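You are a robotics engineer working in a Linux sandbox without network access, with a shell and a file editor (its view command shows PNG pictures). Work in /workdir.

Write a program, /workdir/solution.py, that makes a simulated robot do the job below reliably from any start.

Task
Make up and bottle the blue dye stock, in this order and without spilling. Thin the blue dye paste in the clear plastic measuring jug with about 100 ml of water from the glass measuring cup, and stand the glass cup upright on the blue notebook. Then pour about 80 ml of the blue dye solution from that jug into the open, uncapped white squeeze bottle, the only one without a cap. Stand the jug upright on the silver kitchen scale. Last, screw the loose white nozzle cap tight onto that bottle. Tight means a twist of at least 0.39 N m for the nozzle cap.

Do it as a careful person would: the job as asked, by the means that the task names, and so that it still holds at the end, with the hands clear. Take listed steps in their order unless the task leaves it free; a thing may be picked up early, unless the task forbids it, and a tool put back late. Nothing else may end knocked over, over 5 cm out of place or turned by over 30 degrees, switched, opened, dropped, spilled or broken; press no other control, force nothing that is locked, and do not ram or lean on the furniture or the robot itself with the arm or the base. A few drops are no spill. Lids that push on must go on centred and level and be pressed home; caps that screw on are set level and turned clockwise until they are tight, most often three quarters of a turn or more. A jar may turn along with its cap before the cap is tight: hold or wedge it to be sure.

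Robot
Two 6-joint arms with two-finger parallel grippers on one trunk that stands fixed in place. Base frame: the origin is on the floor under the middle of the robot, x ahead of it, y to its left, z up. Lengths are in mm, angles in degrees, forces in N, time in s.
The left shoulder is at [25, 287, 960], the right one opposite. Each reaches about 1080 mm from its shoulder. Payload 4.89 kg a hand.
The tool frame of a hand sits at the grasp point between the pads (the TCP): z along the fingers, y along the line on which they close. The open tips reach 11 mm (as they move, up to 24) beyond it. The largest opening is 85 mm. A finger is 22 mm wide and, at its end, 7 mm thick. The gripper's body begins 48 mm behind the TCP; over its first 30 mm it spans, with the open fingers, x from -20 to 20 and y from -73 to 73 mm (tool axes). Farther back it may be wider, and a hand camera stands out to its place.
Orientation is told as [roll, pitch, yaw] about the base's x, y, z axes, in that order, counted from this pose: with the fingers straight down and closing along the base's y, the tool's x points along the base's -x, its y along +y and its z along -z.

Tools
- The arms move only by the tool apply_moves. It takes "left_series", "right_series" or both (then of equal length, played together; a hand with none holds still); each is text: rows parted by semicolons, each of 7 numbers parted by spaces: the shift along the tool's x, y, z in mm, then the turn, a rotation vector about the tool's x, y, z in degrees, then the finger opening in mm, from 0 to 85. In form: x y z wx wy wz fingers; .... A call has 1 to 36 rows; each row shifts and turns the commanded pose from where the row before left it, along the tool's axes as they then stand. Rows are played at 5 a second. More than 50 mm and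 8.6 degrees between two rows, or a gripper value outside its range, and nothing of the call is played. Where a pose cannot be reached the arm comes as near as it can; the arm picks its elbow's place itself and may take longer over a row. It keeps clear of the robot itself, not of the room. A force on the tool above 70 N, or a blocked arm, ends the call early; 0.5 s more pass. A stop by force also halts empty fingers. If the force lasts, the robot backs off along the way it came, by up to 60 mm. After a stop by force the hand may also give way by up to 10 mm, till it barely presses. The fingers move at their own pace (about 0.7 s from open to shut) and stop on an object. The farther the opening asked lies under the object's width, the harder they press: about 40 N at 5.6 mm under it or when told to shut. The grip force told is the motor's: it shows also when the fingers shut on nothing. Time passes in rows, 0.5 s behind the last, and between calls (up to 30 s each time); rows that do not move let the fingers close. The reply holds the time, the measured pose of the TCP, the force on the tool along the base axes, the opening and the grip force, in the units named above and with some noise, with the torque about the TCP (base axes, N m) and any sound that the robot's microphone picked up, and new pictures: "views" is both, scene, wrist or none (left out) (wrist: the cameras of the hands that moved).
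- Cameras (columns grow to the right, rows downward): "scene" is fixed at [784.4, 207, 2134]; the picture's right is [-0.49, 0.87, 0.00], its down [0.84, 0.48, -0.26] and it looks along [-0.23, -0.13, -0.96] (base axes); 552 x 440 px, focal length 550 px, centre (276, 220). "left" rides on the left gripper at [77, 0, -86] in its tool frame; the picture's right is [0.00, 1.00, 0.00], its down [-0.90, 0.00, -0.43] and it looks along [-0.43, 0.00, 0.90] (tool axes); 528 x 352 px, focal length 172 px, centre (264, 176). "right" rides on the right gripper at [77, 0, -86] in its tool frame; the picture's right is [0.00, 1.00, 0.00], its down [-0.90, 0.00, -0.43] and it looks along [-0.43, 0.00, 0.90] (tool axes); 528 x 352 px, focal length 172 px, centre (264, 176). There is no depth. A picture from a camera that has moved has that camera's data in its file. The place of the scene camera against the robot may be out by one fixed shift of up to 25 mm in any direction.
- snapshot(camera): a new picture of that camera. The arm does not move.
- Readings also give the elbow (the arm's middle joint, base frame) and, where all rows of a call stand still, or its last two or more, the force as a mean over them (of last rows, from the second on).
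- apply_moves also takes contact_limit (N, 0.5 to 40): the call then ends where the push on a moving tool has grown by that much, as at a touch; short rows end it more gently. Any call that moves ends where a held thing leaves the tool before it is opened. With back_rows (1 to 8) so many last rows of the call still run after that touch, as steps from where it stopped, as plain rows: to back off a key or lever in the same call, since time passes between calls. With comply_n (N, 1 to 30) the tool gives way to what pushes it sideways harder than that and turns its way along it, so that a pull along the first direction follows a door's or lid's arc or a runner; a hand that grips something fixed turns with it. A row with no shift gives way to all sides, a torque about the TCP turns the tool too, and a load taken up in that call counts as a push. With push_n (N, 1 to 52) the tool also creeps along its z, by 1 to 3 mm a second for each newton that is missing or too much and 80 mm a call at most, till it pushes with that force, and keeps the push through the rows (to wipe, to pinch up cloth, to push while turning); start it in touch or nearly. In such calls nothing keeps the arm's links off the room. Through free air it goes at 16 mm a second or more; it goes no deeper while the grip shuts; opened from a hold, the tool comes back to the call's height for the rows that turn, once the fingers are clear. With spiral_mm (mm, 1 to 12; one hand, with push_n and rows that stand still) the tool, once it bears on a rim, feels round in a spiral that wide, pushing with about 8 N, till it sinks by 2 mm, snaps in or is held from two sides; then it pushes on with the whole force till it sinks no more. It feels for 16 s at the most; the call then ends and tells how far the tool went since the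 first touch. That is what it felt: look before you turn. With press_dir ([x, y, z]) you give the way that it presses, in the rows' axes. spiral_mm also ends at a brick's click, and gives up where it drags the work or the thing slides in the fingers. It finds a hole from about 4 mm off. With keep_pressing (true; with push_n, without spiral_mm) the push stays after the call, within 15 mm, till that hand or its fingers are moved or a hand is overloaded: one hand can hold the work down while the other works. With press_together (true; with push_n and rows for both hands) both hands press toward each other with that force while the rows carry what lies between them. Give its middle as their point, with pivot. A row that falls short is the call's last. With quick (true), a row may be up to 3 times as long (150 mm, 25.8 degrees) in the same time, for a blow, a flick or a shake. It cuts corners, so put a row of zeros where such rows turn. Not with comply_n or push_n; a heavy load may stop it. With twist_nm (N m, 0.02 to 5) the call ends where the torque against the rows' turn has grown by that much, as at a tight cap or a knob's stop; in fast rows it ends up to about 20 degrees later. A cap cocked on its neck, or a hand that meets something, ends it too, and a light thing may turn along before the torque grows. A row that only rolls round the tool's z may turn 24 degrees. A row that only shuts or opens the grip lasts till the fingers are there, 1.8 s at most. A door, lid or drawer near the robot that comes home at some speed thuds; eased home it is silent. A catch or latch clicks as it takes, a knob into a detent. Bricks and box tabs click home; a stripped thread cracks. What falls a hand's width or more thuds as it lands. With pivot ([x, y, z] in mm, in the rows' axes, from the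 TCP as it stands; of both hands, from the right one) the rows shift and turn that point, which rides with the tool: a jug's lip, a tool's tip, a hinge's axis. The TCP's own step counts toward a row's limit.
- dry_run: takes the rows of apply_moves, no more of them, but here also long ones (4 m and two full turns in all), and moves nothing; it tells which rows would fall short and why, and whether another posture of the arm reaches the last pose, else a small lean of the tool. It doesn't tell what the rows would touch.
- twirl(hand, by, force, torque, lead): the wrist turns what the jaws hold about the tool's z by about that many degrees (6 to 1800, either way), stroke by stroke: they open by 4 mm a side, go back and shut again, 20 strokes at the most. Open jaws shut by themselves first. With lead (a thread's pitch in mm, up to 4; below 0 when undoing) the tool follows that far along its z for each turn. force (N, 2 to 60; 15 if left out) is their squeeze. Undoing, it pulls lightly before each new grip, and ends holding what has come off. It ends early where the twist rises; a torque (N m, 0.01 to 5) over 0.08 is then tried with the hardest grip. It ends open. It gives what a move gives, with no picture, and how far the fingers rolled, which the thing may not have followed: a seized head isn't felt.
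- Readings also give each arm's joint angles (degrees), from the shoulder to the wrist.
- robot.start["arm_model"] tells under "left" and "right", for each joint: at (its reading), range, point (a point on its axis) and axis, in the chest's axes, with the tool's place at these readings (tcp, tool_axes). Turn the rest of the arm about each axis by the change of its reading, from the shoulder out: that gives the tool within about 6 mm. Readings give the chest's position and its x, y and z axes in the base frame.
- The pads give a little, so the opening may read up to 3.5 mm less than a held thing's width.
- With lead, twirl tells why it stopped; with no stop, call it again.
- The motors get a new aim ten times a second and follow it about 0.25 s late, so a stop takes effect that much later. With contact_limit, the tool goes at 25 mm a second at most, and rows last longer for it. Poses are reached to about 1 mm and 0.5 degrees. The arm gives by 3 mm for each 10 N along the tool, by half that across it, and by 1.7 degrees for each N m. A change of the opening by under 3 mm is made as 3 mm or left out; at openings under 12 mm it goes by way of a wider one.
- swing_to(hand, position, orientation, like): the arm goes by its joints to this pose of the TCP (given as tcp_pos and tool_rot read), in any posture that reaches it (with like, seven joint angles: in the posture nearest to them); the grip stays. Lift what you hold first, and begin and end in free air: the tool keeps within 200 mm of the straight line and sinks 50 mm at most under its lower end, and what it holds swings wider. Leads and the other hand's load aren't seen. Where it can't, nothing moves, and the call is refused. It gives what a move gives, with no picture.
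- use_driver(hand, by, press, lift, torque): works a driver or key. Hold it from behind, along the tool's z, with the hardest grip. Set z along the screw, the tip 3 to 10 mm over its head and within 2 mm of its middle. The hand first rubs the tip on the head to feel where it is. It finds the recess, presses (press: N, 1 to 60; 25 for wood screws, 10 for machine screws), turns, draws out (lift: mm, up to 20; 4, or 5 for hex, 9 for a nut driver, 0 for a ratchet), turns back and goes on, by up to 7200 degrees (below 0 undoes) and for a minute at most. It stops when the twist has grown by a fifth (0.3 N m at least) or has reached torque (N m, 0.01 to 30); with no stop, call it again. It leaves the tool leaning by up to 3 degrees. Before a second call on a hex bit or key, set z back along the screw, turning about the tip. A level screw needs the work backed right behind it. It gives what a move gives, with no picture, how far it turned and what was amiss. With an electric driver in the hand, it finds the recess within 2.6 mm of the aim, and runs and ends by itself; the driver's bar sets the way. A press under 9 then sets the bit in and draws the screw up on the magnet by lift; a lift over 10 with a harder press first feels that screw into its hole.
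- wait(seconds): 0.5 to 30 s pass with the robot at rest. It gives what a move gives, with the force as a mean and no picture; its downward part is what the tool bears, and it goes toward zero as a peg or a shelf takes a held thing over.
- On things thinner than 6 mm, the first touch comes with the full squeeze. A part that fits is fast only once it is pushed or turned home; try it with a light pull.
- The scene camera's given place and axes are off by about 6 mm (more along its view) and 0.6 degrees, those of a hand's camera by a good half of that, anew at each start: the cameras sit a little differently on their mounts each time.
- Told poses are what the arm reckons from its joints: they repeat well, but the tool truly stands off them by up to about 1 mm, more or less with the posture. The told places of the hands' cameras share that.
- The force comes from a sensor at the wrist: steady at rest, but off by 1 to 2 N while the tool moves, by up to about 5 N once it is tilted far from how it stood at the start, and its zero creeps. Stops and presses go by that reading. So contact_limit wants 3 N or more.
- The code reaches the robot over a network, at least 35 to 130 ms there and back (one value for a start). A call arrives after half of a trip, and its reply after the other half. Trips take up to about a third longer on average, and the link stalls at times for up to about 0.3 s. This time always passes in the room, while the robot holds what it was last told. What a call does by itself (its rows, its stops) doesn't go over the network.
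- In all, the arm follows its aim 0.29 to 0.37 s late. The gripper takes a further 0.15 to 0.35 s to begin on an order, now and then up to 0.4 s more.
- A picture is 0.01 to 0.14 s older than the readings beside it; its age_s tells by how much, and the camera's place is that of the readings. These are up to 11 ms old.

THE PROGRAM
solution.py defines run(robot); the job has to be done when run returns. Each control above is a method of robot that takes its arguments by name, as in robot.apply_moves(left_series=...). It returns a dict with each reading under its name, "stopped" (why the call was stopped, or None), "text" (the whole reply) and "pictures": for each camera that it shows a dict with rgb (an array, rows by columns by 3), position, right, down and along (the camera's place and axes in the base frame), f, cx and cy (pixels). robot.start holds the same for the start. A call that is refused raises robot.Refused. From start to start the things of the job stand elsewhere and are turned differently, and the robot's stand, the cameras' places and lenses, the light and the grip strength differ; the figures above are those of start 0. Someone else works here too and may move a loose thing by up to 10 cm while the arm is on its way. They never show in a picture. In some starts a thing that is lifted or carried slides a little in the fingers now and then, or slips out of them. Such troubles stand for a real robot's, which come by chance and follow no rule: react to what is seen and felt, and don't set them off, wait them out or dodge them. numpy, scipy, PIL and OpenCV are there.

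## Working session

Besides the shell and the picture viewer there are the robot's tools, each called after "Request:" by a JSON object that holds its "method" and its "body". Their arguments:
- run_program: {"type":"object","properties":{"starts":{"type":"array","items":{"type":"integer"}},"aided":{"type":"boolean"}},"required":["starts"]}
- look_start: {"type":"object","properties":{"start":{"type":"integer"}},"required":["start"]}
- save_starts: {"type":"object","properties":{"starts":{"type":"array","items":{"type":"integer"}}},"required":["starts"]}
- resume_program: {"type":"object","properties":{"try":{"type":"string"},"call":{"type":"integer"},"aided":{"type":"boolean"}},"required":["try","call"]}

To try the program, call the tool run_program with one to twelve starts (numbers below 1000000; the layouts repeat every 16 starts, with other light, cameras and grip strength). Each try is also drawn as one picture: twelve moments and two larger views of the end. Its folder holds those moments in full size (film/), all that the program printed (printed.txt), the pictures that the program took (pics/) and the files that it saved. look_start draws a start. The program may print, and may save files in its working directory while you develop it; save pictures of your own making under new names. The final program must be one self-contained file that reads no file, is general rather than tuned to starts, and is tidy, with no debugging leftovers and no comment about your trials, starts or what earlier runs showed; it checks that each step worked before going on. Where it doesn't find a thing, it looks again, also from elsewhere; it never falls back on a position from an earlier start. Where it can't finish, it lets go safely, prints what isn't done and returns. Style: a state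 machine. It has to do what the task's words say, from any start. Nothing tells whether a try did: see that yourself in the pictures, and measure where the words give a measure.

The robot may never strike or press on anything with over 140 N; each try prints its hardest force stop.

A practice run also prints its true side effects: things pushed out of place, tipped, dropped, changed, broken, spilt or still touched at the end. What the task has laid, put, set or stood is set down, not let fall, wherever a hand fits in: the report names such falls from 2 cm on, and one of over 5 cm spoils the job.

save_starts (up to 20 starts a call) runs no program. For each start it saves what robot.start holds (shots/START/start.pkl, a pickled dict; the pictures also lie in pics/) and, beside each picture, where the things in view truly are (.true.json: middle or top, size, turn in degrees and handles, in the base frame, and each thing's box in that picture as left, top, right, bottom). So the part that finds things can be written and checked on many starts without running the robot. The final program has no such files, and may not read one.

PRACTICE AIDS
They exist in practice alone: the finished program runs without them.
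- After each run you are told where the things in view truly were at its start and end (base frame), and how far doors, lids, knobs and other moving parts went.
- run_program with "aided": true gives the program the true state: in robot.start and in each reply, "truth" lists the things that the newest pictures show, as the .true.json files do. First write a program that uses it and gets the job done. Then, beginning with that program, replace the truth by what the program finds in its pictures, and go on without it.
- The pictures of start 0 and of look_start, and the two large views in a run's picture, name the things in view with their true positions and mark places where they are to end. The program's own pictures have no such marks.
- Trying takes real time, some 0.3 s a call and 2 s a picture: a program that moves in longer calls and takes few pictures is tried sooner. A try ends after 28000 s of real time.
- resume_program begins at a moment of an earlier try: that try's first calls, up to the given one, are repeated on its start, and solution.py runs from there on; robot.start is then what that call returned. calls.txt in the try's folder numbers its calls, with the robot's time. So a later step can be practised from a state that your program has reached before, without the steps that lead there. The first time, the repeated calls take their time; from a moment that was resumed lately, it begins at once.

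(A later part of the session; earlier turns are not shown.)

```bash
cd /workdir; cat src/a_core.py
```

```text
"""Thin the blue dye paste, bottle 80 ml of it and cap the bottle.

Lengths are in mm, angles in degrees, volumes in ml.  A pose is a 4 x 4 matrix in the base frame.
The frame of a vessel lies in the middle of its bottom, with z up its axis and x toward its spout.
"""
import copy
import itertools
import math
from collections import Counter, namedtuple
from dataclasses import dataclass
from typing import Callable

import cv2
import numpy as np
from numpy.linalg import inv, norm
from scipy import ndimage
from scipy.spatial.transform import Rotation

COUNTER = 900.0         # height of the work top
CLUTTER = 62.0          # low things that are not looked for stay under this height
TALL = 260.0            # the height of things that may stand around the work area
FREE_AHEAD = 350.0      # nothing stands nearer to the robot than this
WATER_ML = 100.0
DYE_ML = 80.0
PASTE_ML = 27.0
CAP_TORQUE = 0.55       # N m, with a margin over the 0.39 that counts as tight
HANDS = ("left", "right")


class Trouble(Exception):
    """A step did not work out."""


class Dropped(Trouble):
    """The thing in the hand has left it."""


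# ---------------------------------------------------------------- geometry

def vec(*values):
    return np.array(values, float)


def heading(angle):
    return vec(math.cos(math.radians(angle)), math.sin(math.radians(angle)), 0)


def pose_of(position=(0, 0, 0), rotation=np.eye(3)):
    pose = np.eye(4)
    pose[:3, :3], pose[:3, 3] = rotation, position
    return pose


def shift(x, y, z):
    return pose_of((x, y, z))


def turn(axis, angle):
    return pose_of(rotation=Rotation.from_euler(axis, angle, degrees=True).as_matrix())


def nudge(step):
    """The pose for a shift (first three numbers) and a rotation vector (last three)."""
    return pose_of(step[:3], Rotation.from_rotvec(step[3:6], degrees=True).as_matrix())


def step_between(a, b):
    """The shift and rotation vector that lead from pose a to pose b, in the axes of a."""
    delta = inv(a) @ b
    return np.r_[delta[:3, 3], Rotation.from_matrix(delta[:3, :3]).as_rotvec(degrees=True)]


def standing(x, y, yaw=0.0, z=COUNTER):
    return shift(x, y, z) @ turn("z", yaw)


def raised(pose, by):
    return shift(0, 0, by) @ pose


def place(pose, points):
    return np.asarray(points, float) @ pose[:3, :3].T + pose[:3, 3]


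def yaw_of(pose):
    return math.degrees(math.atan2(pose[1, 0], pose[0, 0]))


def tilt_of(pose):
    return math.degrees(math.acos(min(1.0, pose[2, 2])))


def wrap(angle):
    return (angle + 180.0) % 360.0 - 180.0


def apart(a, b):
    """Level distance between two poses."""
    return norm(a[:2, 3] - b[:2, 3])


def ring(radius, z, angles):
    a = np.radians(angles)
    return np.column_stack(np.broadcast_arrays(radius * np.cos(a), radius * np.sin(a), z))


def blend(a, b, fractions):
    """Poses on the straight line from a to b.  The turn about the vertical is kept apart from the
    rest of the rotation, so that a thing that is upright at both ends stays upright in between."""
    t = np.asarray(fractions, float)[:, None]
    quat = Rotation.from_matrix(b[:3, :3] @ a[:3, :3].T).as_quat()
    twist = wrap(2 * math.degrees(math.atan2(quat[2], quat[3])))
    swing = Rotation.from_matrix((turn("z", -twist) @ b)[:3, :3] @ a[:3, :3].T).as_rotvec()
    spin = Rotation.from_rotvec(t * vec(0, 0, twist), degrees=True) * Rotation.from_rotvec(t * swing)
    poses = np.tile(np.eye(4), (len(t), 1, 1))
    poses[:, :3, :3] = spin.as_matrix() @ a[:3, :3]
    poses[:, :3, 3] = a[:3, 3] + t * (b[:3, 3] - a[:3, 3])
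    return poses


def line(a, b):
    """A path of closely spaced poses from a to b."""
    step = step_between(a, b)
    return blend(a, b, np.linspace(0, 1, 2 + int(max(norm(step[:3]) / 12, norm(step[3:]) / 5))))


DOWN = turn("y", 180)   # fingers straight down, closing along y


# ---------------------------------------------------------------- the arms

SHOULDER = vec(60, 420, 960)    # on the first joint's axis of the left arm; the right one is its mirror image
UPPER_ARM, FOREARM, WRIST_OFFSET, WRIST_LINK, TOOL_LENGTH = 425.0, 392.0, 134.0, 100.0, 242.0
JOINT_RANGE = np.array([[-100, 100], [-60, 105], [9, 158], [-60, 267], [14, 166], [-171, 171]], float)
UP = vec(0, 0, 1)


def posture(hand, poses):
    """Joint angles (NaN where out of reach) and centres of spheres along the arm, for tool poses."""
    side = vec(1, 1 if hand == "left" else -1, 1)
    x, z, tcp = (poses[:, :3, k] * side for k in (0, 2, 3))
    wrist = tcp - TOOL_LENGTH * z - SHOULDER
    with np.errstate(invalid="ignore"):
        pan = np.arctan2(wrist[:, 1], wrist[:, 0]) + np.arcsin(WRIST_OFFSET / np.hypot(*wrist[:, :2].T))
        out = np.column_stack([np.cos(pan), np.sin(pan), 0 * pan])
        across = np.cross(UP, out)
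        pitch = np.arctan2(-(z * out).sum(1), -z[:, 2])
        link = np.cos(pitch)[:, None] * out - np.sin(pitch)[:, None] * UP
        end = wrist + WRIST_OFFSET * across - WRIST_LINK * link
        reach, height = (end * out).sum(1), end[:, 2]
        bend = np.arccos((reach ** 2 + height ** 2 - UPPER_ARM ** 2 - FOREARM ** 2) / (2 * UPPER_ARM * FOREARM))
        lift = np.arctan2(reach, height) - np.arctan2(FOREARM * np.sin(bend), UPPER_ARM + FOREARM * np.cos(bend))
        joints = np.degrees(np.column_stack([
            -pan, lift, bend, lift + bend - pitch, np.arccos(-(z * across).sum(1)),
            np.arctan2((x * np.cross(z, link)).sum(1), -(x * link).sum(1))]))
    elbow = UPPER_ARM * (np.sin(lift)[:, None] * out + np.cos(lift)[:, None] * UP)
    centres = [elbow + t * (end - elbow) for t in np.linspace(0, 1, 7)]
    centres += [end - d * across for d in (70, 140)] + [wrist - 50 * link]
    centres += [t * elbow - 138 * across for t in (0.5, 0.75, 1.0)]
    return joints, (np.stack(centres, 1) + SHOULDER) * side


ARM_RADII = vec(70, 55, 50, 50, 50, 50, 55, 52, 55, 50, 65, 65, 75)     # the first seven make the forearm


def slack(joints):
    """Per pose, how many degrees the tightest joint is from its limit; negative where out of reach."""
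    room = np.minimum(joints - JOINT_RANGE[:, 0], JOINT_RANGE[:, 1] - joints).min(1)
    return np.nan_to_num(room, nan=-99.0)


def fingertip(opening):
    """How far the fingertips reach beyond the TCP."""
    return 24.0 - 13.0 * (opening / 85.0) ** 2.4


def hand_spheres(opening):
    """The gripper with its camera as spheres (x, y, z, radius) in the tool frame."""
    tip, half, share = fingertip(opening), opening / 2, opening / 85.0
    knuckle, crank = vec(half + 21, tip - 53), vec(50 + 7 * share, -65 - 22 * share)
    spheres = [(82, 0, -97, 25), (52, 0, -115, 16), (0, 0, -105, 39), (0, 0, -135, 40), (0, 0, -170, 44),
               (0, 0, -205, 46), (0, 0, -245, 54)]
    for x, y in itertools.product((-1, 1), repeat=2):
        spheres += [(4 * x, y * (half + 7), tip - back, 8) for back in (8, 20, 32)]
        spheres += [(8 * x, y * r, z, 13) for r, z in (knuckle, (knuckle + crank) / 2, crank)]
        spheres += [(8 * x, 18 * y, -70, 24), (-40, 11 * y, 9 * x - 101, 18)]
    return np.array(spheres, float)


# ---------------------------------------------------------------- the things

# outside: height, radii of rim and foot, reach and height of the spout's lip, reach of the handle;
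# inside: height of the floor, radius at height 0, its growth with height, reach of the edge that pours
Vessel = namedtuple("Vessel", "height rim foot lip lip_height handle floor bore taper weir")
CUP = Vessel(86.0, 39.5, 32.0, 47.5, 85.0, 66.0, 5.0, 29.0, 0.085, 39.0)
JUG = Vessel(112.0, 55.5, 40.0, 65.3, 109.0, 91.0, 2.0, 38.3, 0.122, 62.0)
BOTTLE_RADIUS, BOTTLE_SHOULDER, BOTTLE_HEIGHT, NECK_RADIUS = 25.5, 140.0, 161.0, 17.0
CAPPED_HEIGHT = 188.0
CAP_RADIUS, CAP_SKIRT, CAP_HEIGHT = 19.0, 12.0, 34.0
CAP_PITCH, CAP_SUNK = 3.2, 9.0      # of the thread; how far the skirt reaches down the neck when half screwed on
NOTEBOOK_HEIGHT, SCALE_HEIGHT = 13.0, 18.0


def filled(vessel, level):
    """The volume in an upright vessel up to a level."""
    low, high = (vessel.bore + vessel.taper * z for z in (vessel.floor, level))
    return math.pi * (high ** 3 - low ** 3) / (3000 * vessel.taper)


def holds(vessel, tilt):
    """The most that stays in a vessel that is tilted toward its spout."""
    z, lean = np.arange(vessel.floor + 0.5, vessel.height), math.radians(tilt)
    radius = vessel.bore + vessel.taper * z
    shore = np.clip((vessel.weir - ((vessel.height - z) * math.cos(lean) + 2.5) / math.sin(lean)) / radius, -1, 1)
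    return (radius ** 2 * (np.arccos(shore) - shore * np.sqrt(1 - shore ** 2))).sum() / 1000


def vessel_spheres(vessel):
    """The wall, spout and handle of a vessel as small spheres in its own frame."""
    size, parts = 6.0, []
    for t in np.linspace(0, 1, 7):
        radius = vessel.foot + t * (vessel.rim - vessel.foot) - size + 1
        z = size - 1 + t * (vessel.height - 2 * size + 2)
        parts.append(ring(radius, z, np.arange(0, 360, 20)))
        parts.append([(radius + t * (vessel.lip - vessel.rim - 2), 0, z), (size - vessel.handle, 0, max(z, 30))])
    centres = np.vstack(parts)
    return np.column_stack([centres, np.full(len(centres), size)])


CAP_SPHERES = np.array([(*p, 7.0) for p in ring(CAP_RADIUS - 6, 6, np.arange(0, 360, 45))])


def post(centre, radius, top):
    """An upright cylinder that stands on the counter: x, y, radius, height of its top."""
    return centre[0], centre[1], radius, top


def vessel_posts(vessel, pose):
    top = pose[2, 3] + vessel.height
    handle, spout = place(pose, [(15 - vessel.handle, 0, 0), (vessel.lip - 14, 0, 0)])
    return [post(pose[:3, 3], vessel.rim, top), post(handle, 17, top), post(spout, 15, top)]


def bottle_posts(pose, height=BOTTLE_HEIGHT):
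    return [post(pose[:3, 3], BOTTLE_RADIUS, COUNTER + BOTTLE_SHOULDER + 3),
            post(pose[:3, 3], CAP_RADIUS, COUNTER + height)]


def gap_to_posts(centres, radii, posts):
    """Per pose, the least distance of spheres (centres: poses x spheres x 3) from posts."""
    gap, (x, y, z) = np.full(centres.shape[:2], np.inf, "f"), np.moveaxis(centres, 2, 0).astype("f", order="C")
    for post_x, post_y, radius, top in np.float32(posts):
        level, above = np.sqrt((x - post_x) ** 2 + (y - post_y) ** 2) - radius, z - top
        outside = np.sqrt(np.maximum(level, 0) ** 2 + np.maximum(above, 0) ** 2)
        gap = np.minimum(gap, outside + np.minimum(np.maximum(level, above), 0))
    return np.minimum((gap - radii).min(1), 500)


def gap_to_spheres(centres, radii, others):
    """Per pose, the least distance of spheres from other spheres (rows of x, y, z, radius)."""
    gap, (x, y, z) = np.full(centres.shape[:2], np.inf, "f"), np.moveaxis(centres, 2, 0).astype("f", order="C")
    low, high = centres.min((0, 1)) - 150, centres.max((0, 1)) + 150
    others = np.float32(others[((others[:, :3].T + others[:, 3]).T > low).all(1) & ((others[:, :3].T - others[:, 3]).T < high).all(1)])
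    for group in np.array_split(others, 1 + len(others) * gap.size // 100000):
        a, b, c, radius = group.T[..., None, None]
        gap = np.minimum(gap, (np.sqrt((x - a) ** 2 + (y - b) ** 2 + (z - c) ** 2) - radius).min(0, initial=500))
    return (gap - radii).min(1)


# ---------------------------------------------------------------- moving

BRISK, CARRY, GENTLE = (45.0, 8.0), (18.0, 4.5), (8.0, 2.5)     # mm and degrees a row
# grasp: the tool's pose in the thing's frame; width: of the thing there; opening: of the fingers around it
Load = namedtuple("Load", "name spheres grasp width opening")


def segment(a, b):
    return np.linspace(a, b, 2 + int(norm(b - a) / 12))


def find_way(start, goal, free, tries=300):
    """The corners of a way from start to goal, or None.  Two trees grow toward each other
    from the ends; free tells how many points at the beginning of a segment can be passed."""
    def passable(a, b):
        return free(segment(a, b)) == len(segment(a, b))

    def straightened(corners):
        points = np.vstack([segment(a, b)[:-1:2] for a, b in zip(corners, corners[1:])] + [corners[-1]])
        kept = [0]
        while kept[-1] < len(points) - 1:
            later = range(len(points) - 1, kept[-1] + 1, -1)
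            kept.append(next((i for i in later if passable(points[kept[-1]], points[i])), kept[-1] + 1))
        return list(points[kept])

    if passable(start, goal):
        return [start, goal]
    random, trees = np.random.default_rng(0), ([[start]], [[goal]])
    for attempt in range(tries):
        aim = start + random.choice([0, 0.25, 0.5, 0.75, 1]) * (goal - start)
        aim, branches = aim + random.normal(0, random.choice([40, 90, 160]), len(aim)), [None, None]
        for side in (attempt % 2, 1 - attempt % 2):
            branch = min(trees[side], key=lambda branch: norm(branch[-1] - aim))
            points = segment(branch[-1], aim)
            count = free(points)
            if count == len(points) or count > 2:
                branch = branch + [points[-1 if count == len(points) else count - 2]]
                trees[side].append(branch)
            branches[side], aim = branch, branch[-1]
        if count == len(points):
            return straightened(straightened(branches[0] + branches[1][-2::-1])[::-1])[::-1]
    return None


class Arm:
    """One arm: its readings, what it holds, and motion that keeps clear of the known things."""

    def __init__(self, cell, hand):
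        self.cell, self.hand = cell, hand
        self.order = 85.0       # the opening asked of the fingers
        self.spread = None      # the opening with which the fingers came in around a thing, while they are there
        self.load = None
        self.misses = []        # tool poses at which something has gone wrong

    def reading(self, name):
        return np.array(self.cell.readings[f"{self.hand}_{name}"], float)

    @property
    def pose(self):
        rotation = Rotation.from_euler("xyz", self.reading("tool_rot"), degrees=True).as_matrix()
        return pose_of(self.reading("tcp_pos"), rotation) @ DOWN

    @property
    def opening(self):
        return float(np.clip(self.reading("grip_width"), 0, 85))

    @property
    def joints(self):
        return np.delete(self.reading("joint angles"), 2)

    @property
    def other(self):
        return next(arm for arm in self.cell.arms.values() if arm is not self)

    @property
    def held_pose(self):
        return self.pose @ inv(self.load.grasp)

    def body(self, poses, opening=None, load=None):
        """Centres and radii of the spheres of hand, load and arm at tool poses."""
        load = load or self.load
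        spheres = hand_spheres(opening or (load.width if load else self.opening))
        if load:
            spheres = np.vstack([spheres, np.c_[place(inv(load.grasp), load.spheres[:, :3]), load.spheres[:, 3]]])
        links = np.nan_to_num(posture(self.hand, poses)[1], nan=5000.0)
        centres = spheres[:, :3] @ poses[:, :3, :3].transpose(0, 2, 1) + poses[:, None, :3, 3]
        return np.concatenate([centres, links], 1), np.r_[spheres[:, 3], ARM_RADII]

    def spheres(self, poses=None, load=None):
        """The room that the arm takes up now, or along some poses, as rows of x, y, z, radius."""
        centres, radii = self.body(self.pose[None] if poses is None else poses, load=load)
        return np.column_stack([centres.reshape(-1, 3), np.tile(radii, len(centres))])

    def gaps(self, poses, opening=None, load=None, ignore=(), floor=COUNTER + CLUTTER, avoid=None):
        """Per pose, four clearances: from things, from a floor level, from the other arm (or from the
        spheres in avoid), and between the hand and its own forearm.  The arms get a wider berth."""
        centres, radii = self.body(poses, opening, load)
        avoid = self.other.spheres() if avoid is None else avoid
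        lowest = np.where(centres[..., 0] + radii > FREE_AHEAD, centres[..., 2] - radii, 2000.0).min(1)
        hand = len(radii) - len(ARM_RADII)
        own = np.min([norm(centres[:, :hand] - centres[:, [k]], axis=2) - radii[:hand] - radii[k]
                      for k in range(hand, hand + 7, 2)], axis=(0, 2))
        return np.column_stack([gap_to_posts(centres, radii, self.cell.obstacles(ignore)), lowest - floor + 20,
                                gap_to_spheres(centres, radii, avoid) - 10, own - 14])

    def strain(self, poses, **clearance):
        """Per pose, a cost for being near the joints' limits, things or earlier misses; infinite if impossible."""
        joints = posture(self.hand, poses)[0]
        room, gap = slack(joints), np.full(len(poses), -1.0)
        if (room > 1).any():
            gap[room > 1] = self.gaps(poses[room > 1], **clearance).min(1)
        cost = 2 * np.maximum(0, 18 - room) + np.maximum(0, 35 - gap) + 6 * np.maximum(0, 12 - gap)
        cost += np.fmax(0, 42 - joints[:, 2])       # a nearly straight elbow leaves little reach in hand
        for miss in self.misses:
            turned = Rotation.from_matrix(miss[:3, :3].T @ poses[:, :3, :3]).magnitude()
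            cost += 50 * np.maximum(0, 1 - turned - norm(poses[:, :3, 3] - miss[:3, 3], axis=1) / 100)
        return np.where(gap > 2, cost, np.inf)

    def effort(self, poses):
        """Per pose, a cost for the joints' way there."""
        return np.nan_to_num(np.abs(posture(self.hand, poses)[0] - self.joints)).sum(1) / 20

    def play(self, rows, **options):
        """Play rows of shifts and turns; returns why the call was stopped, or None."""
        series = "; ".join(" ".join(f"{v:.3f}" for v in (*row, self.order)) for row in rows)
        stopped = self.cell.call("apply_moves", **{f"{self.hand}_series": series}, **options)["stopped"]
        if self.load and ("left the tool" in (stopped or "") or self.opening < self.load.width - 6):
            name, pose, self.load = self.load.name, self.held_pose, None
            self.cell.things[name] = standing(*pose[:2, 3], yaw_of(pose))
            raise Dropped(f"the {name} slipped out of the {self.hand} hand")
        return stopped

    def follow(self, path, speed=BRISK, touch=None):
        """Go along a path with a soft start and stop.  With touch (N) the move may end at a contact,
        and the result tells whether it did."""
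        path = np.concatenate([self.pose[None], path])
        self.cell.last_aim = self, path[-1]
        turns = Rotation.from_matrix(path[:-1, :3, :3].transpose(0, 2, 1) @ path[1:, :3, :3]).magnitude()
        lengths = np.maximum(norm(np.diff(path[:, :3, 3], axis=0), axis=1) / speed[0], np.degrees(turns) / speed[1])
        along = np.r_[0, np.cumsum(lengths + 1e-6)]
        ends = np.linspace(0, along[-1], 1 + math.ceil(along[-1] / 32))
        for begin, end in zip(ends, ends[1:]):
            count = math.ceil(end - begin) + (3 if end - begin > 1 else 1)
            ramp = np.minimum(1, (np.minimum(np.arange(count), np.arange(count)[::-1]) + 1) / 3)
            index = np.interp(begin + (end - begin) * np.cumsum(ramp) / ramp.sum(), along, np.arange(len(path)))
            whole = np.minimum(index.astype(int), len(path) - 2)
            poses = [self.pose] + [blend(path[i], path[i + 1], [t])[0] for i, t in zip(whole, index - whole)]
            rows = np.array([step_between(a, b) for a, b in zip(poses, poses[1:])])
            rows /= np.maximum(1, np.maximum(norm(rows[:, :3], axis=1) / 49.5, norm(rows[:, 3:], axis=1) / 8.5))[:, None]
            stopped = self.play(rows, **({"contact_limit": touch} if touch else {}))
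            if stopped and touch:
                return True
            if stopped:
                raise Trouble(f"the {self.hand} arm was stopped: {stopped}")
            if norm(self.pose[:3, 3] - poses[-1][:3, 3]) > 20:
                raise Trouble(f"the {self.hand} arm fell short of its path")
        return False

    def move(self, goal, speed=BRISK, touch=None):
        return self.follow(line(self.pose, goal)[1:], speed, touch)

    def settle(self, goal, tolerance=0.6):
        """Take out what is left of the distance to a goal."""
        for _ in range(2):
            step = step_between(self.pose, goal)
            if norm(step[:3]) < tolerance and norm(step[3:]) < tolerance / 2:
                break
            self.move(goal, GENTLE)

    def roll_to(self, angle):
        """Turn the last joint alone; a higher angle leaves more room for turning clockwise."""
        by = (self.joints[5] if self.hand == "left" else -self.joints[5]) - angle
        self.follow(np.array([self.pose @ turn("z", a) for a in np.linspace(0, by, 30)[1:]]))

    def grip(self, opening):
        self.order = opening
        self.play(np.zeros((3, 6)))

    def let_go(self):
        """Open the fingers and draw them out the way they came in, as far as the arm's reach allows."""
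        if self.load:
            self.cell.things[self.load.name], self.load = self.held_pose, None
        self.grip(self.spread)
        self.spread = None
        way = line(self.pose, self.pose @ shift(0, 0, -70))
        self.follow(way[np.cumprod(slack(posture(self.hand, way)[0]) > 1) > 0], CARRY)

    def plan(self, goal, **clearance):
        """The straight legs of a way to a goal with room to spare, or None.  Near its ends the way
        may be as close to things as the ends themselves are.  It is sought among points of five
        numbers: the position, an extra turn about the vertical, and the share of the turn to the goal."""
        ends = np.array([self.pose, goal])
        room, end_gaps = slack(posture(self.hand, ends)[0]), self.gaps(ends, **clearance)
        if room[1] <= 0 or end_gaps[1].min() < 0:
            return None
        scale = vec(1, 1, 1, 2.4, 2.4 * norm(step_between(*ends)[3:]) + 1)

        def poses_at(points):
            points = points / scale
            poses = blend(*ends, points[:, 4].clip(0, 1))
            poses[:, :3, :3] = Rotation.from_rotvec(points[:, 3:4] * UP, degrees=True).as_matrix() @ poses[:, :3, :3]
            poses[:, :3, 3] = points[:, :3]
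            return poses

        def free(points):
            poses = poses_at(points)
            joints = posture(self.hand, poses)[0]
            distance = norm(poses[:, None, :3, 3] - ends[:, :3, 3], axis=2)
            smooth = np.abs(np.diff(joints, axis=0, prepend=joints[:1])).max(1) < 30
            count = np.cumprod(smooth & (slack(joints) > np.minimum(4, (room - 1.5 + 0.03 * distance).min(1)))).sum()
            wanted = np.minimum(margin, (end_gaps - 1.5 + margin / 150 * distance[:count, :, None]).min(1))
            return count and np.cumprod((self.gaps(poses[:count], **clearance) >= wanted).all(1)).sum()

        def roll_on_way_to(point):
            return np.nansum(np.abs(np.diff(posture(self.hand, poses_at(segment(first, point)))[0][:, 5])))

        first = vec(*ends[0, :3, 3], 0, 0)
        last = min((vec(*goal[:3, 3], extra, 1) * scale for extra in (0, 360, -360)), key=roll_on_way_to)
        for margin in (22.0, 9.0):
            corners = find_way(first, last, free)
            if corners:
                return [poses_at(segment(a, b)) for a, b in zip(corners, corners[1:])]
        return None

    def travel(self, goals, **clearance):
        """Go to the first of some goals to which a clear way is found, and return it."""
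        for goal in goals:
            self.cell.last_aim = self, goal
            legs = self.plan(goal, **clearance)
            if legs:
                for leg in legs:
                    self.follow(leg[1:], CARRY if self.load else BRISK)
                return goal
        raise Trouble(f"no clear way for the {self.hand} arm")

    def park(self):
        """Withdraw the hand to the robot's side of the counter."""
        side = 1 if self.hand == "left" else -1
        rests = [standing(x, side * y, z=z) @ DOWN for x, y, z in ((360, 400, 1200), (400, 300, 1260))]
        if min(apart(self.pose, rest) for rest in rests) > 10:
            self.travel(rests)
        if self.order < 85 and not self.load:
            self.grip(85)
```

```bash
cd /workdir; cat src/b_vision.py
```

```text
# ---------------------------------------------------------------- pictures

CAMERA = vec(77, 0, -86)    # in the tool frame
NOMINAL_MOUNT = shift(*CAMERA) @ turn("y", -25.47) @ turn("z", 90)


class Picture:
    """A picture with its camera, whose axes are right, down and along the view.  Its layers hold the
    logarithms of brightness and of colour ratios, and NaN where something is in the way."""

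    def __init__(self, shot, pose=np.eye(4)):
        self.pose, self.focal, self.centre = pose, float(shot["f"]), vec(shot["cx"], shot["cy"]) - 0.5
        red, green, blue = np.moveaxis(cv2.GaussianBlur(np.float32(shot["rgb"]), (0, 0), 0.6) + 16, 2, 0)
        self.layers = {"bright": np.log((red + green + blue) / 3), "blue": np.log(2 * blue / (red + green)),
                       "white": np.log((red + blue) / (2 * green)), "red": np.log(2 * red / (green + blue))}
        self.grey = np.sqrt((red + green + blue) / 3)

    @property
    def eye(self):
        return self.pose[:3, 3]

    def project(self, points):
        local = (points - self.eye) @ self.pose[:3, :3]
        return self.centre + self.focal * local[..., :2] / np.maximum(local[..., 2:], 1.0)

    def sample(self, layer, columns, rows):
        return cv2.remap(self.layers[layer], np.float32(columns), np.float32(rows), cv2.INTER_LINEAR, borderValue=math.nan)

    def values(self, layer, points):
        """What a layer shows at rows of points."""
        return self.sample(layer, *np.moveaxis(self.project(points), 2, 0))

    def hide(self, spheres):
        """Blank out what spheres may cover."""
        mask, depths = np.zeros(self.grey.shape, np.uint8), (spheres[:, :3] - self.eye) @ self.pose[:3, 2]
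        for pixel, radius, depth in zip(self.project(spheres[:, :3]), spheres[:, 3], depths):
            if depth > 1.5 * radius:
                cv2.circle(mask, [int(v) for v in pixel], round(1.2 * self.focal * radius / depth), 1, -1)
        for layer in self.layers.values():
            layer[mask > 0] = np.nan


# A curve on a thing, and what a layer shows across it.  The taps weigh three samples: to the right of
# the curve, on it and to its left, width (mm) apart; a ring that runs anticlockwise has its inside to the left.
# Of the two weights, one is for a view from straight above and one for a view aslant.
# A curve that faces is turned about the thing's axis so that x points to the camera.
Curve = namedtuple("Curve", "points taps layer width weights faces", defaults=("bright", 0, (1, 1), False))
MORE, LESS, RIDGE, GROOVE = (-1, 0, 1), (1, 0, -1), (-0.5, 1, -0.5), (0.5, -1, 0.5)
EDGE, LINE = (-1.5, 0, 1.5), (-0.75, 1.5, -0.75)    # these count with either sign
CLEAR = {"bright": 0.04, "blue": 0.04, "white": 0.01, "red": 0.02}       # what counts as a clear contrast


def match(picture, curves, poses, blur=0.0):
    """For each pose, how well the curves show in the picture (up to 1), and which share of them is in view.
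    Contrast along a curve counts against it."""
    x, y, z = ((picture.eye - poses[:, None, :3, 3]) @ poses[:, :3, :3])[:, 0].T
    facing = poses @ nudges(np.degrees(np.arctan2(y, x))[:, None] * vec(0, 0, 0, 0, 0, 1))
    aslant = np.interp(np.degrees(np.arctan2(np.hypot(x, y), z)), (4, 12), (0, 1))
    weights = np.array([curve.weights for curve in curves]) @ [1 - aslant, aslant]
    frames = [np.float32(inv(picture.pose) @ frame)[:, :3].transpose(1, 0, 2) for frame in (poses, facing)]
    total, seen = np.zeros((2, len(poses)))
    for curve, weight in zip(curves, weights / weights.sum(0)):
        if not weight.any():
            continue
        local = frames[curve.faces] @ np.float32(np.c_[curve.points, np.ones(len(curve.points))].T)
        scale = picture.focal / np.maximum(local[2], 1)
        pixels = local[:2] * scale + np.float32(picture.centre)[:, None, None]
        tangents = np.gradient(pixels, axis=2)
        tangents *= np.maximum(1.2, max(curve.width, blur) * scale) / (np.sqrt((tangents ** 2).sum(0)) + 1e-6)
        across, along = (sum(tap * picture.sample(curve.layer, *(pixels + side * way))
                             for side, tap in zip((-1, 0, 1), curve.taps) if tap)
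                         for way in (np.array([tangents[1], -tangents[0]]), tangents))
        contrast = across / (np.abs(across) + 2 * np.abs(along) + CLEAR[curve.layer])
        contrast = 1.3 * np.abs(contrast) - 0.3 if curve.taps in (EDGE, LINE) else contrast
        visible = np.isfinite(contrast)
        total += weight * np.where(visible, contrast, 0).mean(1)
        seen += weight * visible.mean(1)
    return total, seen


def nudges(steps):
    poses = np.tile(np.eye(4), (len(steps), 1, 1))
    poses[:, :3, :3], poses[:, :3, 3] = Rotation.from_rotvec(steps[:, 3:], degrees=True).as_matrix(), steps[:, :3]
    return poses


def climb(score, pose, spread, stiffness=0.0):
    """The pose with the highest score near a pose, and that score.  It is shifted and turned in its own
    axes by about the spread (six numbers); the stiffness draws it back toward where it began."""
    random, free = np.random.default_rng(0), np.flatnonzero(spread)
    mean, cover = np.zeros(len(free)), np.eye(len(free))
    for _ in range(4 + 3 * len(free)):
        draws = mean + random.standard_normal((60 * len(free), len(free))) @ np.linalg.cholesky(cover).T
        steps = np.zeros((len(draws), 6))
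        steps[:, free] = draws
        poses = pose @ nudges(steps * spread)
        scores = score(poses) - stiffness * (draws ** 2).sum(1)
        best = draws[np.argsort(-scores)[:6 * len(free)]]
        mean, cover = best.mean(0), 0.15 * cover + (best - best.mean(0)).T @ (best - best.mean(0)) / len(best)
    return poses[scores.argmax()], scores.max()


def stroke(a, b, count=8):
    return np.linspace(a, b, count)


def finger_curves():
    """Outlines of the open gripper against a bright ground, in the tool frame."""
    lines = [stroke((8.64, 48.5, 11.67), (8.64, 43.6, 11.67), 6), stroke((5.6, 42.63, 11.67), (-7.5, 42.63, 11.67)),
             stroke((-10.54, 42.63, 8.7), (-10.54, 42.63, -23), 16), stroke((11.05, 14.5, -47.88), (11.05, 8.8, -47.88)),
             stroke((11.05, 6.8, -48.15), (11.05, 1.5, -49.57), 6)]
    return [Curve(points * (1, side, 1), taps, weights=(len(points),) * 2)
            for points in lines for side, taps in ((1, LESS), (-1, MORE))]


def true_mount(pictures):
    """Where the camera sits on the hand, from the outline of the open fingers in its pictures."""
    mean = copy.copy(pictures[0])
    mean.pose, mean.layers = np.eye(4), {"bright": np.mean([picture.grey for picture in pictures], 0) / 30}
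    curves, mount = finger_curves(), NOMINAL_MOUNT
    for spread in (vec(5, 5, 5, 0, 0, 0), vec(1.5, 1.5, 1.5, 0.3, 0.3, 0.3)):
        mount = climb(lambda mounts: match(mean, curves, inv(mounts))[0], mount, spread, 0.001)[0]
    return mount


# ---------------------------------------------------------------- finding things

def circle(radius, z, count=24, x=0.0, y=0.0):
    return ring(radius, z, np.linspace(0, 360, count, endpoint=False)) + (x, y, 0)


def spouted(radius, z, reach, droop, spread, angles=np.arange(-180, 180, 9)):
    """A rim that is drawn out to a spout, over about an angle to either side."""
    share = np.exp(-(angles / spread) ** 2)
    return ring(radius + (reach - radius) * share, z - droop * share, angles)


def sides(x, y, z, inset=0.0):
    """The four sides of a level rectangle between two x and two y, without the ends at the corners."""
    corners = np.array([(x[0], y[0], z), (x[1], y[0], z), (x[1], y[1], z), (x[0], y[1], z)], float)
    ends = zip(corners, np.roll(corners, -1, 0))
    return [stroke(a + inset * (b - a), b + inset * (a - b), 6) for a, b in ends]


def flanks(radius, low, high, top_radius=None):
    """The two sides of an upright cylinder or cone, as a camera on its x axis sees them."""
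    side = stroke(ring(radius, low, [83])[0], ring(top_radius or radius, high, [83])[0], 10)
    return [side, side[::-1] * (1, -1, 1)]


# The look of a thing: its curves, the step (mm) and the number of yaws with which it is sought (none for
# a round thing), and the least score at which it counts as seen.
Look = namedtuple("Look", "curves step yaws least")
NEAR_SIDE, FAR_SIDE = range(-60, 61, 12), range(120, 241, 12)
CUP_RIM, JUG_RIM, SPOUT = (39.6, 83, 48.6, 0, 20), (55.1, 112, 63.8, 3.2, 15.3), np.arange(-24, 25, 4)
SCALE_EDGES = sides((-126, 91), (-84, 84), SCALE_HEIGHT, 0.12)      # about the middle of its pan
LOOKS = {
    "cup": Look([
        Curve(spouted(*CUP_RIM, SPOUT), LESS, "bright", 1.5, (1.5, 0.3)),
        Curve(spouted(*CUP_RIM), LESS, "bright", 3, (3, 1.5)),                      # the glass looks dark edge-on
        Curve(spouted(*CUP_RIM), EDGE, "bright", 1.5, (1, 2)),
        Curve(ring(39.5, 81, NEAR_SIDE), GROOVE, "bright", 3, (0, 1), True),
        Curve(circle(31, 52), MORE, "bright", 6, (1.5, 0)),                         # its bottom is clear
        Curve(ring(35, 45, NEAR_SIDE), LESS, "bright", 6, (0, 0.7), True),
        *(Curve(side, LESS, "bright", 6, (0, 0.3), True) for side in flanks(33, 5, 78, 40)),
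        Curve(circle(5, 72, 8, -58.5), LESS, "bright", 6, (0, 1.5)),                  # the bend of the handle
        Curve(circle(5, 79, 8, -59.5), LESS, "bright", 3, (0.4, 0))], 3, 1, 0.35),
    "jug": Look([
        Curve(spouted(*JUG_RIM), RIDGE, "bright", 5, (2.5, 2.5)),
        Curve(spouted(*JUG_RIM), RIDGE, "bright", 2.5, (1.5, 1.5)),
        Curve(spouted(*JUG_RIM, SPOUT), RIDGE, "bright", 3.5, (1, 1)),
        Curve(circle(40, 16), MORE, "white", 7, (1.5, 1.5)),                        # the dye
        *(Curve(side, MORE, "white", 4, (0.5, 0.2)) for side in sides((-84, -60), (-11, 11), 105)[::2])], 3, 1, 0.4),
    "bottle": Look([
        Curve(circle(25.5, 140), MORE, "white", 3, (1.5, 0)),                       # the shoulder
        Curve(circle(25.5, 140), EDGE, "bright", 1.5, (1, 0)),
        Curve(circle(14.7, 161), EDGE, "bright", 1.5, (1, 0.5)),                  # the open mouth
        Curve(circle(12, 161), LESS, "red", 6, (1.5, 0)),
        Curve(ring(25.5, 140, NEAR_SIDE), MORE, "bright", 1.5, (0, 1), True),
        Curve(ring(23, 2, NEAR_SIDE), LESS, "bright", 3, (0, 1), True),             # the bottom
        Curve(ring(23, 2, FAR_SIDE), RIDGE, "bright", 6, (0, 0.5), True),
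        *(Curve(side, EDGE, "bright", 1.5, (0, 1), True) for side in flanks(25.2, 5, 135)),
        *(Curve(side, MORE, "white", 5, (0, 1), True) for side in flanks(25.2, 5, 135))], 3, 0, 0.3),
    "cap": Look([
        Curve(circle(18.5, 11), MORE, "white", 4, (1.5, 1.5)),
        Curve(circle(18.5, 12), MORE, "bright", 1.5, (1.5, 1.5)),
        Curve(circle(5, 14, 8), LESS, "bright", 2, (1.3, 0)),                       # the nozzle
        Curve(circle(4, 19, 8), LESS, "bright", 5, (0, 1.3))], 3, 0, 0.3),
    "notebook": Look([
        Curve(side, MORE, "blue", 4) for side in sides((-75, 75), (-104, 104), NOTEBOOK_HEIGHT, 0.08)], 14, 24, 0.5),
    "scale": Look([
        *(Curve(side, MORE, "white", 5) for side in SCALE_EDGES),
        *(Curve(side, EDGE, "bright", 4, (0.7, 0.7)) for side in SCALE_EDGES),
        *(Curve(side, LESS, "white", 8, (0.5, 0.5)) for side in sides((-116, -91), (-30, 30), SCALE_HEIGHT, 0.12)),
        Curve(circle(7, SCALE_HEIGHT, 8, -104, -55), GROOVE, "bright", 4, (0.7, 0.7))], 12, 24, 0.3),    # display, button
}
CLOSE_UP = np.arange(-180, 180, 6)
IN_HAND = {
    "cup": [Curve(spouted(38.6, 82.5, 48.5, 0, 20, CLOSE_UP), LINE, "bright", 2, (3, 3)),
            Curve(spouted(40.1, 82.5, 49, 0, 20, CLOSE_UP), EDGE, "bright", 1, (1.5, 1.5)),
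            Curve(ring(39, 83.5, NEAR_SIDE), GROOVE, "bright", 2.8, (1.5, 1.5), True),
            Curve(circle(4, 72, 8, -57.6), LESS, "bright", 4)],
    "jug": [Curve(spouted(*JUG_RIM, CLOSE_UP), RIDGE, "bright", 3, (2, 2)),
            Curve(spouted(*JUG_RIM, SPOUT), RIDGE, "bright", 3, (0.5, 0.5))],
    "cap": [Curve(circle(17.1, 12), MORE, "bright", 2, (1.5, 1.5)),
            Curve(ring(18.1, 12, range(-125, 126, 10)), MORE, "bright", 0.8, (3, 3), True),
            Curve(ring(18.2, 12, FAR_SIDE), MORE, "bright", 0.8, (0.7, 0.7), True),
            Curve(ring(19.1, 0, NEAR_SIDE), EDGE, "bright", 0.8, (1, 1), True),
            Curve(ring(2.6, 33.6, NEAR_SIDE[::2]), MORE, "bright", 0.8, (0.7, 0.7), True),      # the nozzle
            Curve(ring(4.8, 15.6, NEAR_SIDE[::2]), LESS, "bright", 0.8, (0.5, 0.5), True),
            *(Curve(side, LESS, "bright", 0.8, (0.4, 0.4), True) for side in flanks(4.3, 16, 30, 2.7))],
}


def likeness(pictures, curves, poses, blur=0.0):
    """For each pose, how much some pictures look as they would with a thing there."""
    total, seen = np.zeros((2, len(poses)))
    for picture in pictures:
        near = np.flatnonzero((np.abs(picture.project(poses[:, :3, 3]) / picture.centre - 1) < 1.4).all(1))
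        for part in (near[i:i + 1000] for i in range(0, len(near), 1000)):
            score, share = match(picture, curves, poses[part], blur)
            total[part] += score
            seen[part] += share
    return 1.3 * total / (seen + 0.3)


def sightings(pictures, look, spots, count, belief=None):
    """The likeliest poses of a thing that stands near one of some spots, as pairs of score and pose.
    A pose scores less the farther it is from a belief."""
    def score(poses, blur=0.0):
        doubt = 0 if belief is None else (norm(poses[:, :2, 3] - belief[:2, 3], axis=1) / 1000
                                          + 0.03 * bool(look.yaws) * (1 - poses[:, :2, 0] @ belief[:2, 0]))
        return likeness(pictures, look.curves, poses, blur) - doubt

    def placed(spots, yaws):
        turns = np.arange(yaws)[:, None] * vec(0, 0, 360 / yaws)
        return nudges(np.c_[np.repeat(spots, yaws, 0), np.tile(turns, (len(spots), 1))])

    poses, found = placed(spots, look.yaws or 1), []
    scores = score(poses, 0.6 * look.step)
    for _ in range(count):
        pose = poses[scores.argmax()]
        scores[norm(poses[:, :2, 3] - pose[:2, 3], axis=1) < 4 * look.step] = -1
        if look.yaws == 1:
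            turned = pose @ placed(grid(0, (4.5, 4.5), 1.5), 45)
            pose = turned[score(turned).argmax()]
        found.append(climb(score, pose, vec(0.5 * look.step, 0.5 * look.step, 0, 0, 0, 6 * bool(look.yaws)))[::-1])
    return sorted(found, key=lambda sighting: -sighting[0])


def grid(centre, reach, step):
    """Points around a centre, as far as a reach along x and along y."""
    return np.array(list(itertools.product(*(np.arange(-r, r + 1, step) for r in reach), [0]))) + centre


def capped_bottles(pictures):
    """The poses of the bottles that bear a red tip."""
    found = []
    for picture in pictures:
        redness = picture.layers["red"] - np.nanmedian(picture.layers["red"])
        for pixel in cv2.connectedComponentsWithStats(np.uint8(redness > 0.6))[3][1:]:
            ray = picture.pose[:3, :3] @ np.r_[(pixel - picture.centre) / picture.focal, 1]
            tip = picture.eye + ray * (COUNTER + CAPPED_HEIGHT - 10 - picture.eye[2]) / ray[2]
            if all(norm(tip[:2] - pose[:2, 3]) > 25 for pose in found):
                score, pose = sightings(pictures, LOOKS["bottle"], grid((*tip[:2], COUNTER), (9, 9), 3), 1)[0]
                found += [pose] if score > 0.27 else []
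    return found


def slipped(picture, name, tool, grasp):
    """The grasp with which a thing lies between the fingers, and its score.  From the grasp given the
    thing may have slid and turned along the pads, and given way a little otherwise; that grasp is
    kept unless another one fits clearly better."""
    def score(poses):
        return likeness([picture], IN_HAND[name], poses @ inv(grasp))

    steps = np.array([(x, 0, z, 0, a, 0) for x, z, a in itertools.product(range(-12, 13, 2), range(-16, 17, 2), range(-15, 16, 3))])
    starts = tool @ nudges(steps)
    scores = score(starts) - 0.0003 * (steps ** 2).sum(1)
    fits = [climb(score, start, vec(2, 0.7, 2, 0.7, 2, 0.7), 0.004) for start in (tool, starts[scores.argmax()])]
    pose, best = fits[int(fits[1][1] > fits[0][1] + 0.05)]
    before = score(tool[None])[0]
    return (grasp @ inv(pose) @ tool, best) if best > max(before + 0.08, 0.3) else (grasp, before)


# ---------------------------------------------------------------- levels

BOTTLE_BORE, BOTTLE_FLOOR = 24.0, 2.0


def facing(picture, pose):
    """The heading from a thing toward the camera, in the thing's frame."""
    x, y, _ = place(inv(pose), picture.eye)
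    return math.degrees(math.atan2(y, x))


def jug_content(picture, pose):
    """The volume in the standing jug, from the height of the far edge of the blue surface; 0 if none shows."""
    heights, angles = np.arange(-8, 50, 0.25), facing(picture, pose) + np.arange(130, 231, 3)
    points = place(pose, [ring(JUG.bore + JUG.taper * h, h, angles) for h in heights])
    drop = -ndimage.gaussian_filter1d(picture.values("blue", points), 7, axis=0, order=1)
    edge = np.sqrt(np.fmax(drop, 0)).mean(1)
    return filled(JUG, heights[edge.argmax()]) if edge.max() > 0.045 else 0.0


def bottle_content(picture, pose):
    """The volume in the bottle; 0 if no blue shows.  Through its near wall show three zones: the side of
    the liquid, its paler top, and the empty part; the level is the one that tells them apart best."""
    heights, angles = np.arange(0, BOTTLE_SHOULDER - 10, 0.5), facing(picture, pose) + np.arange(-50, 51, 4)
    points = np.array([ring(BOTTLE_BORE, h, angles) for h in heights])
    blue = picture.values("blue", place(pose, points))
    blue -= np.median(blue[-80:], axis=0)
    sight = points - place(inv(pose), picture.eye)
    chord = -2 * (sight[..., :2] * points[..., :2]).sum(2) / (sight[..., :2] ** 2).sum(2)
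    usable = np.isfinite(blue) & (points[..., 2] > 3)
    enters, leaves = points[usable][:, 2], (points[..., 2] + chord * sight[..., 2])[usable]    # at the near and far wall
    best = (0.0, 0.0, 0.0)
    for level in heights[12:160]:
        zone = (enters >= level) * 1 + (leaves > level)
        sums, counts = np.bincount(zone, blue[usable], 3), np.bincount(zone, None, 3).clip(1)
        best = max(best, ((sums ** 2 / counts).sum(), level, sums[0] / counts[0]))
    return math.pi * BOTTLE_BORE ** 2 * (best[1] - BOTTLE_FLOOR) / 1000 if best[2] > 0.08 else 0.0
```

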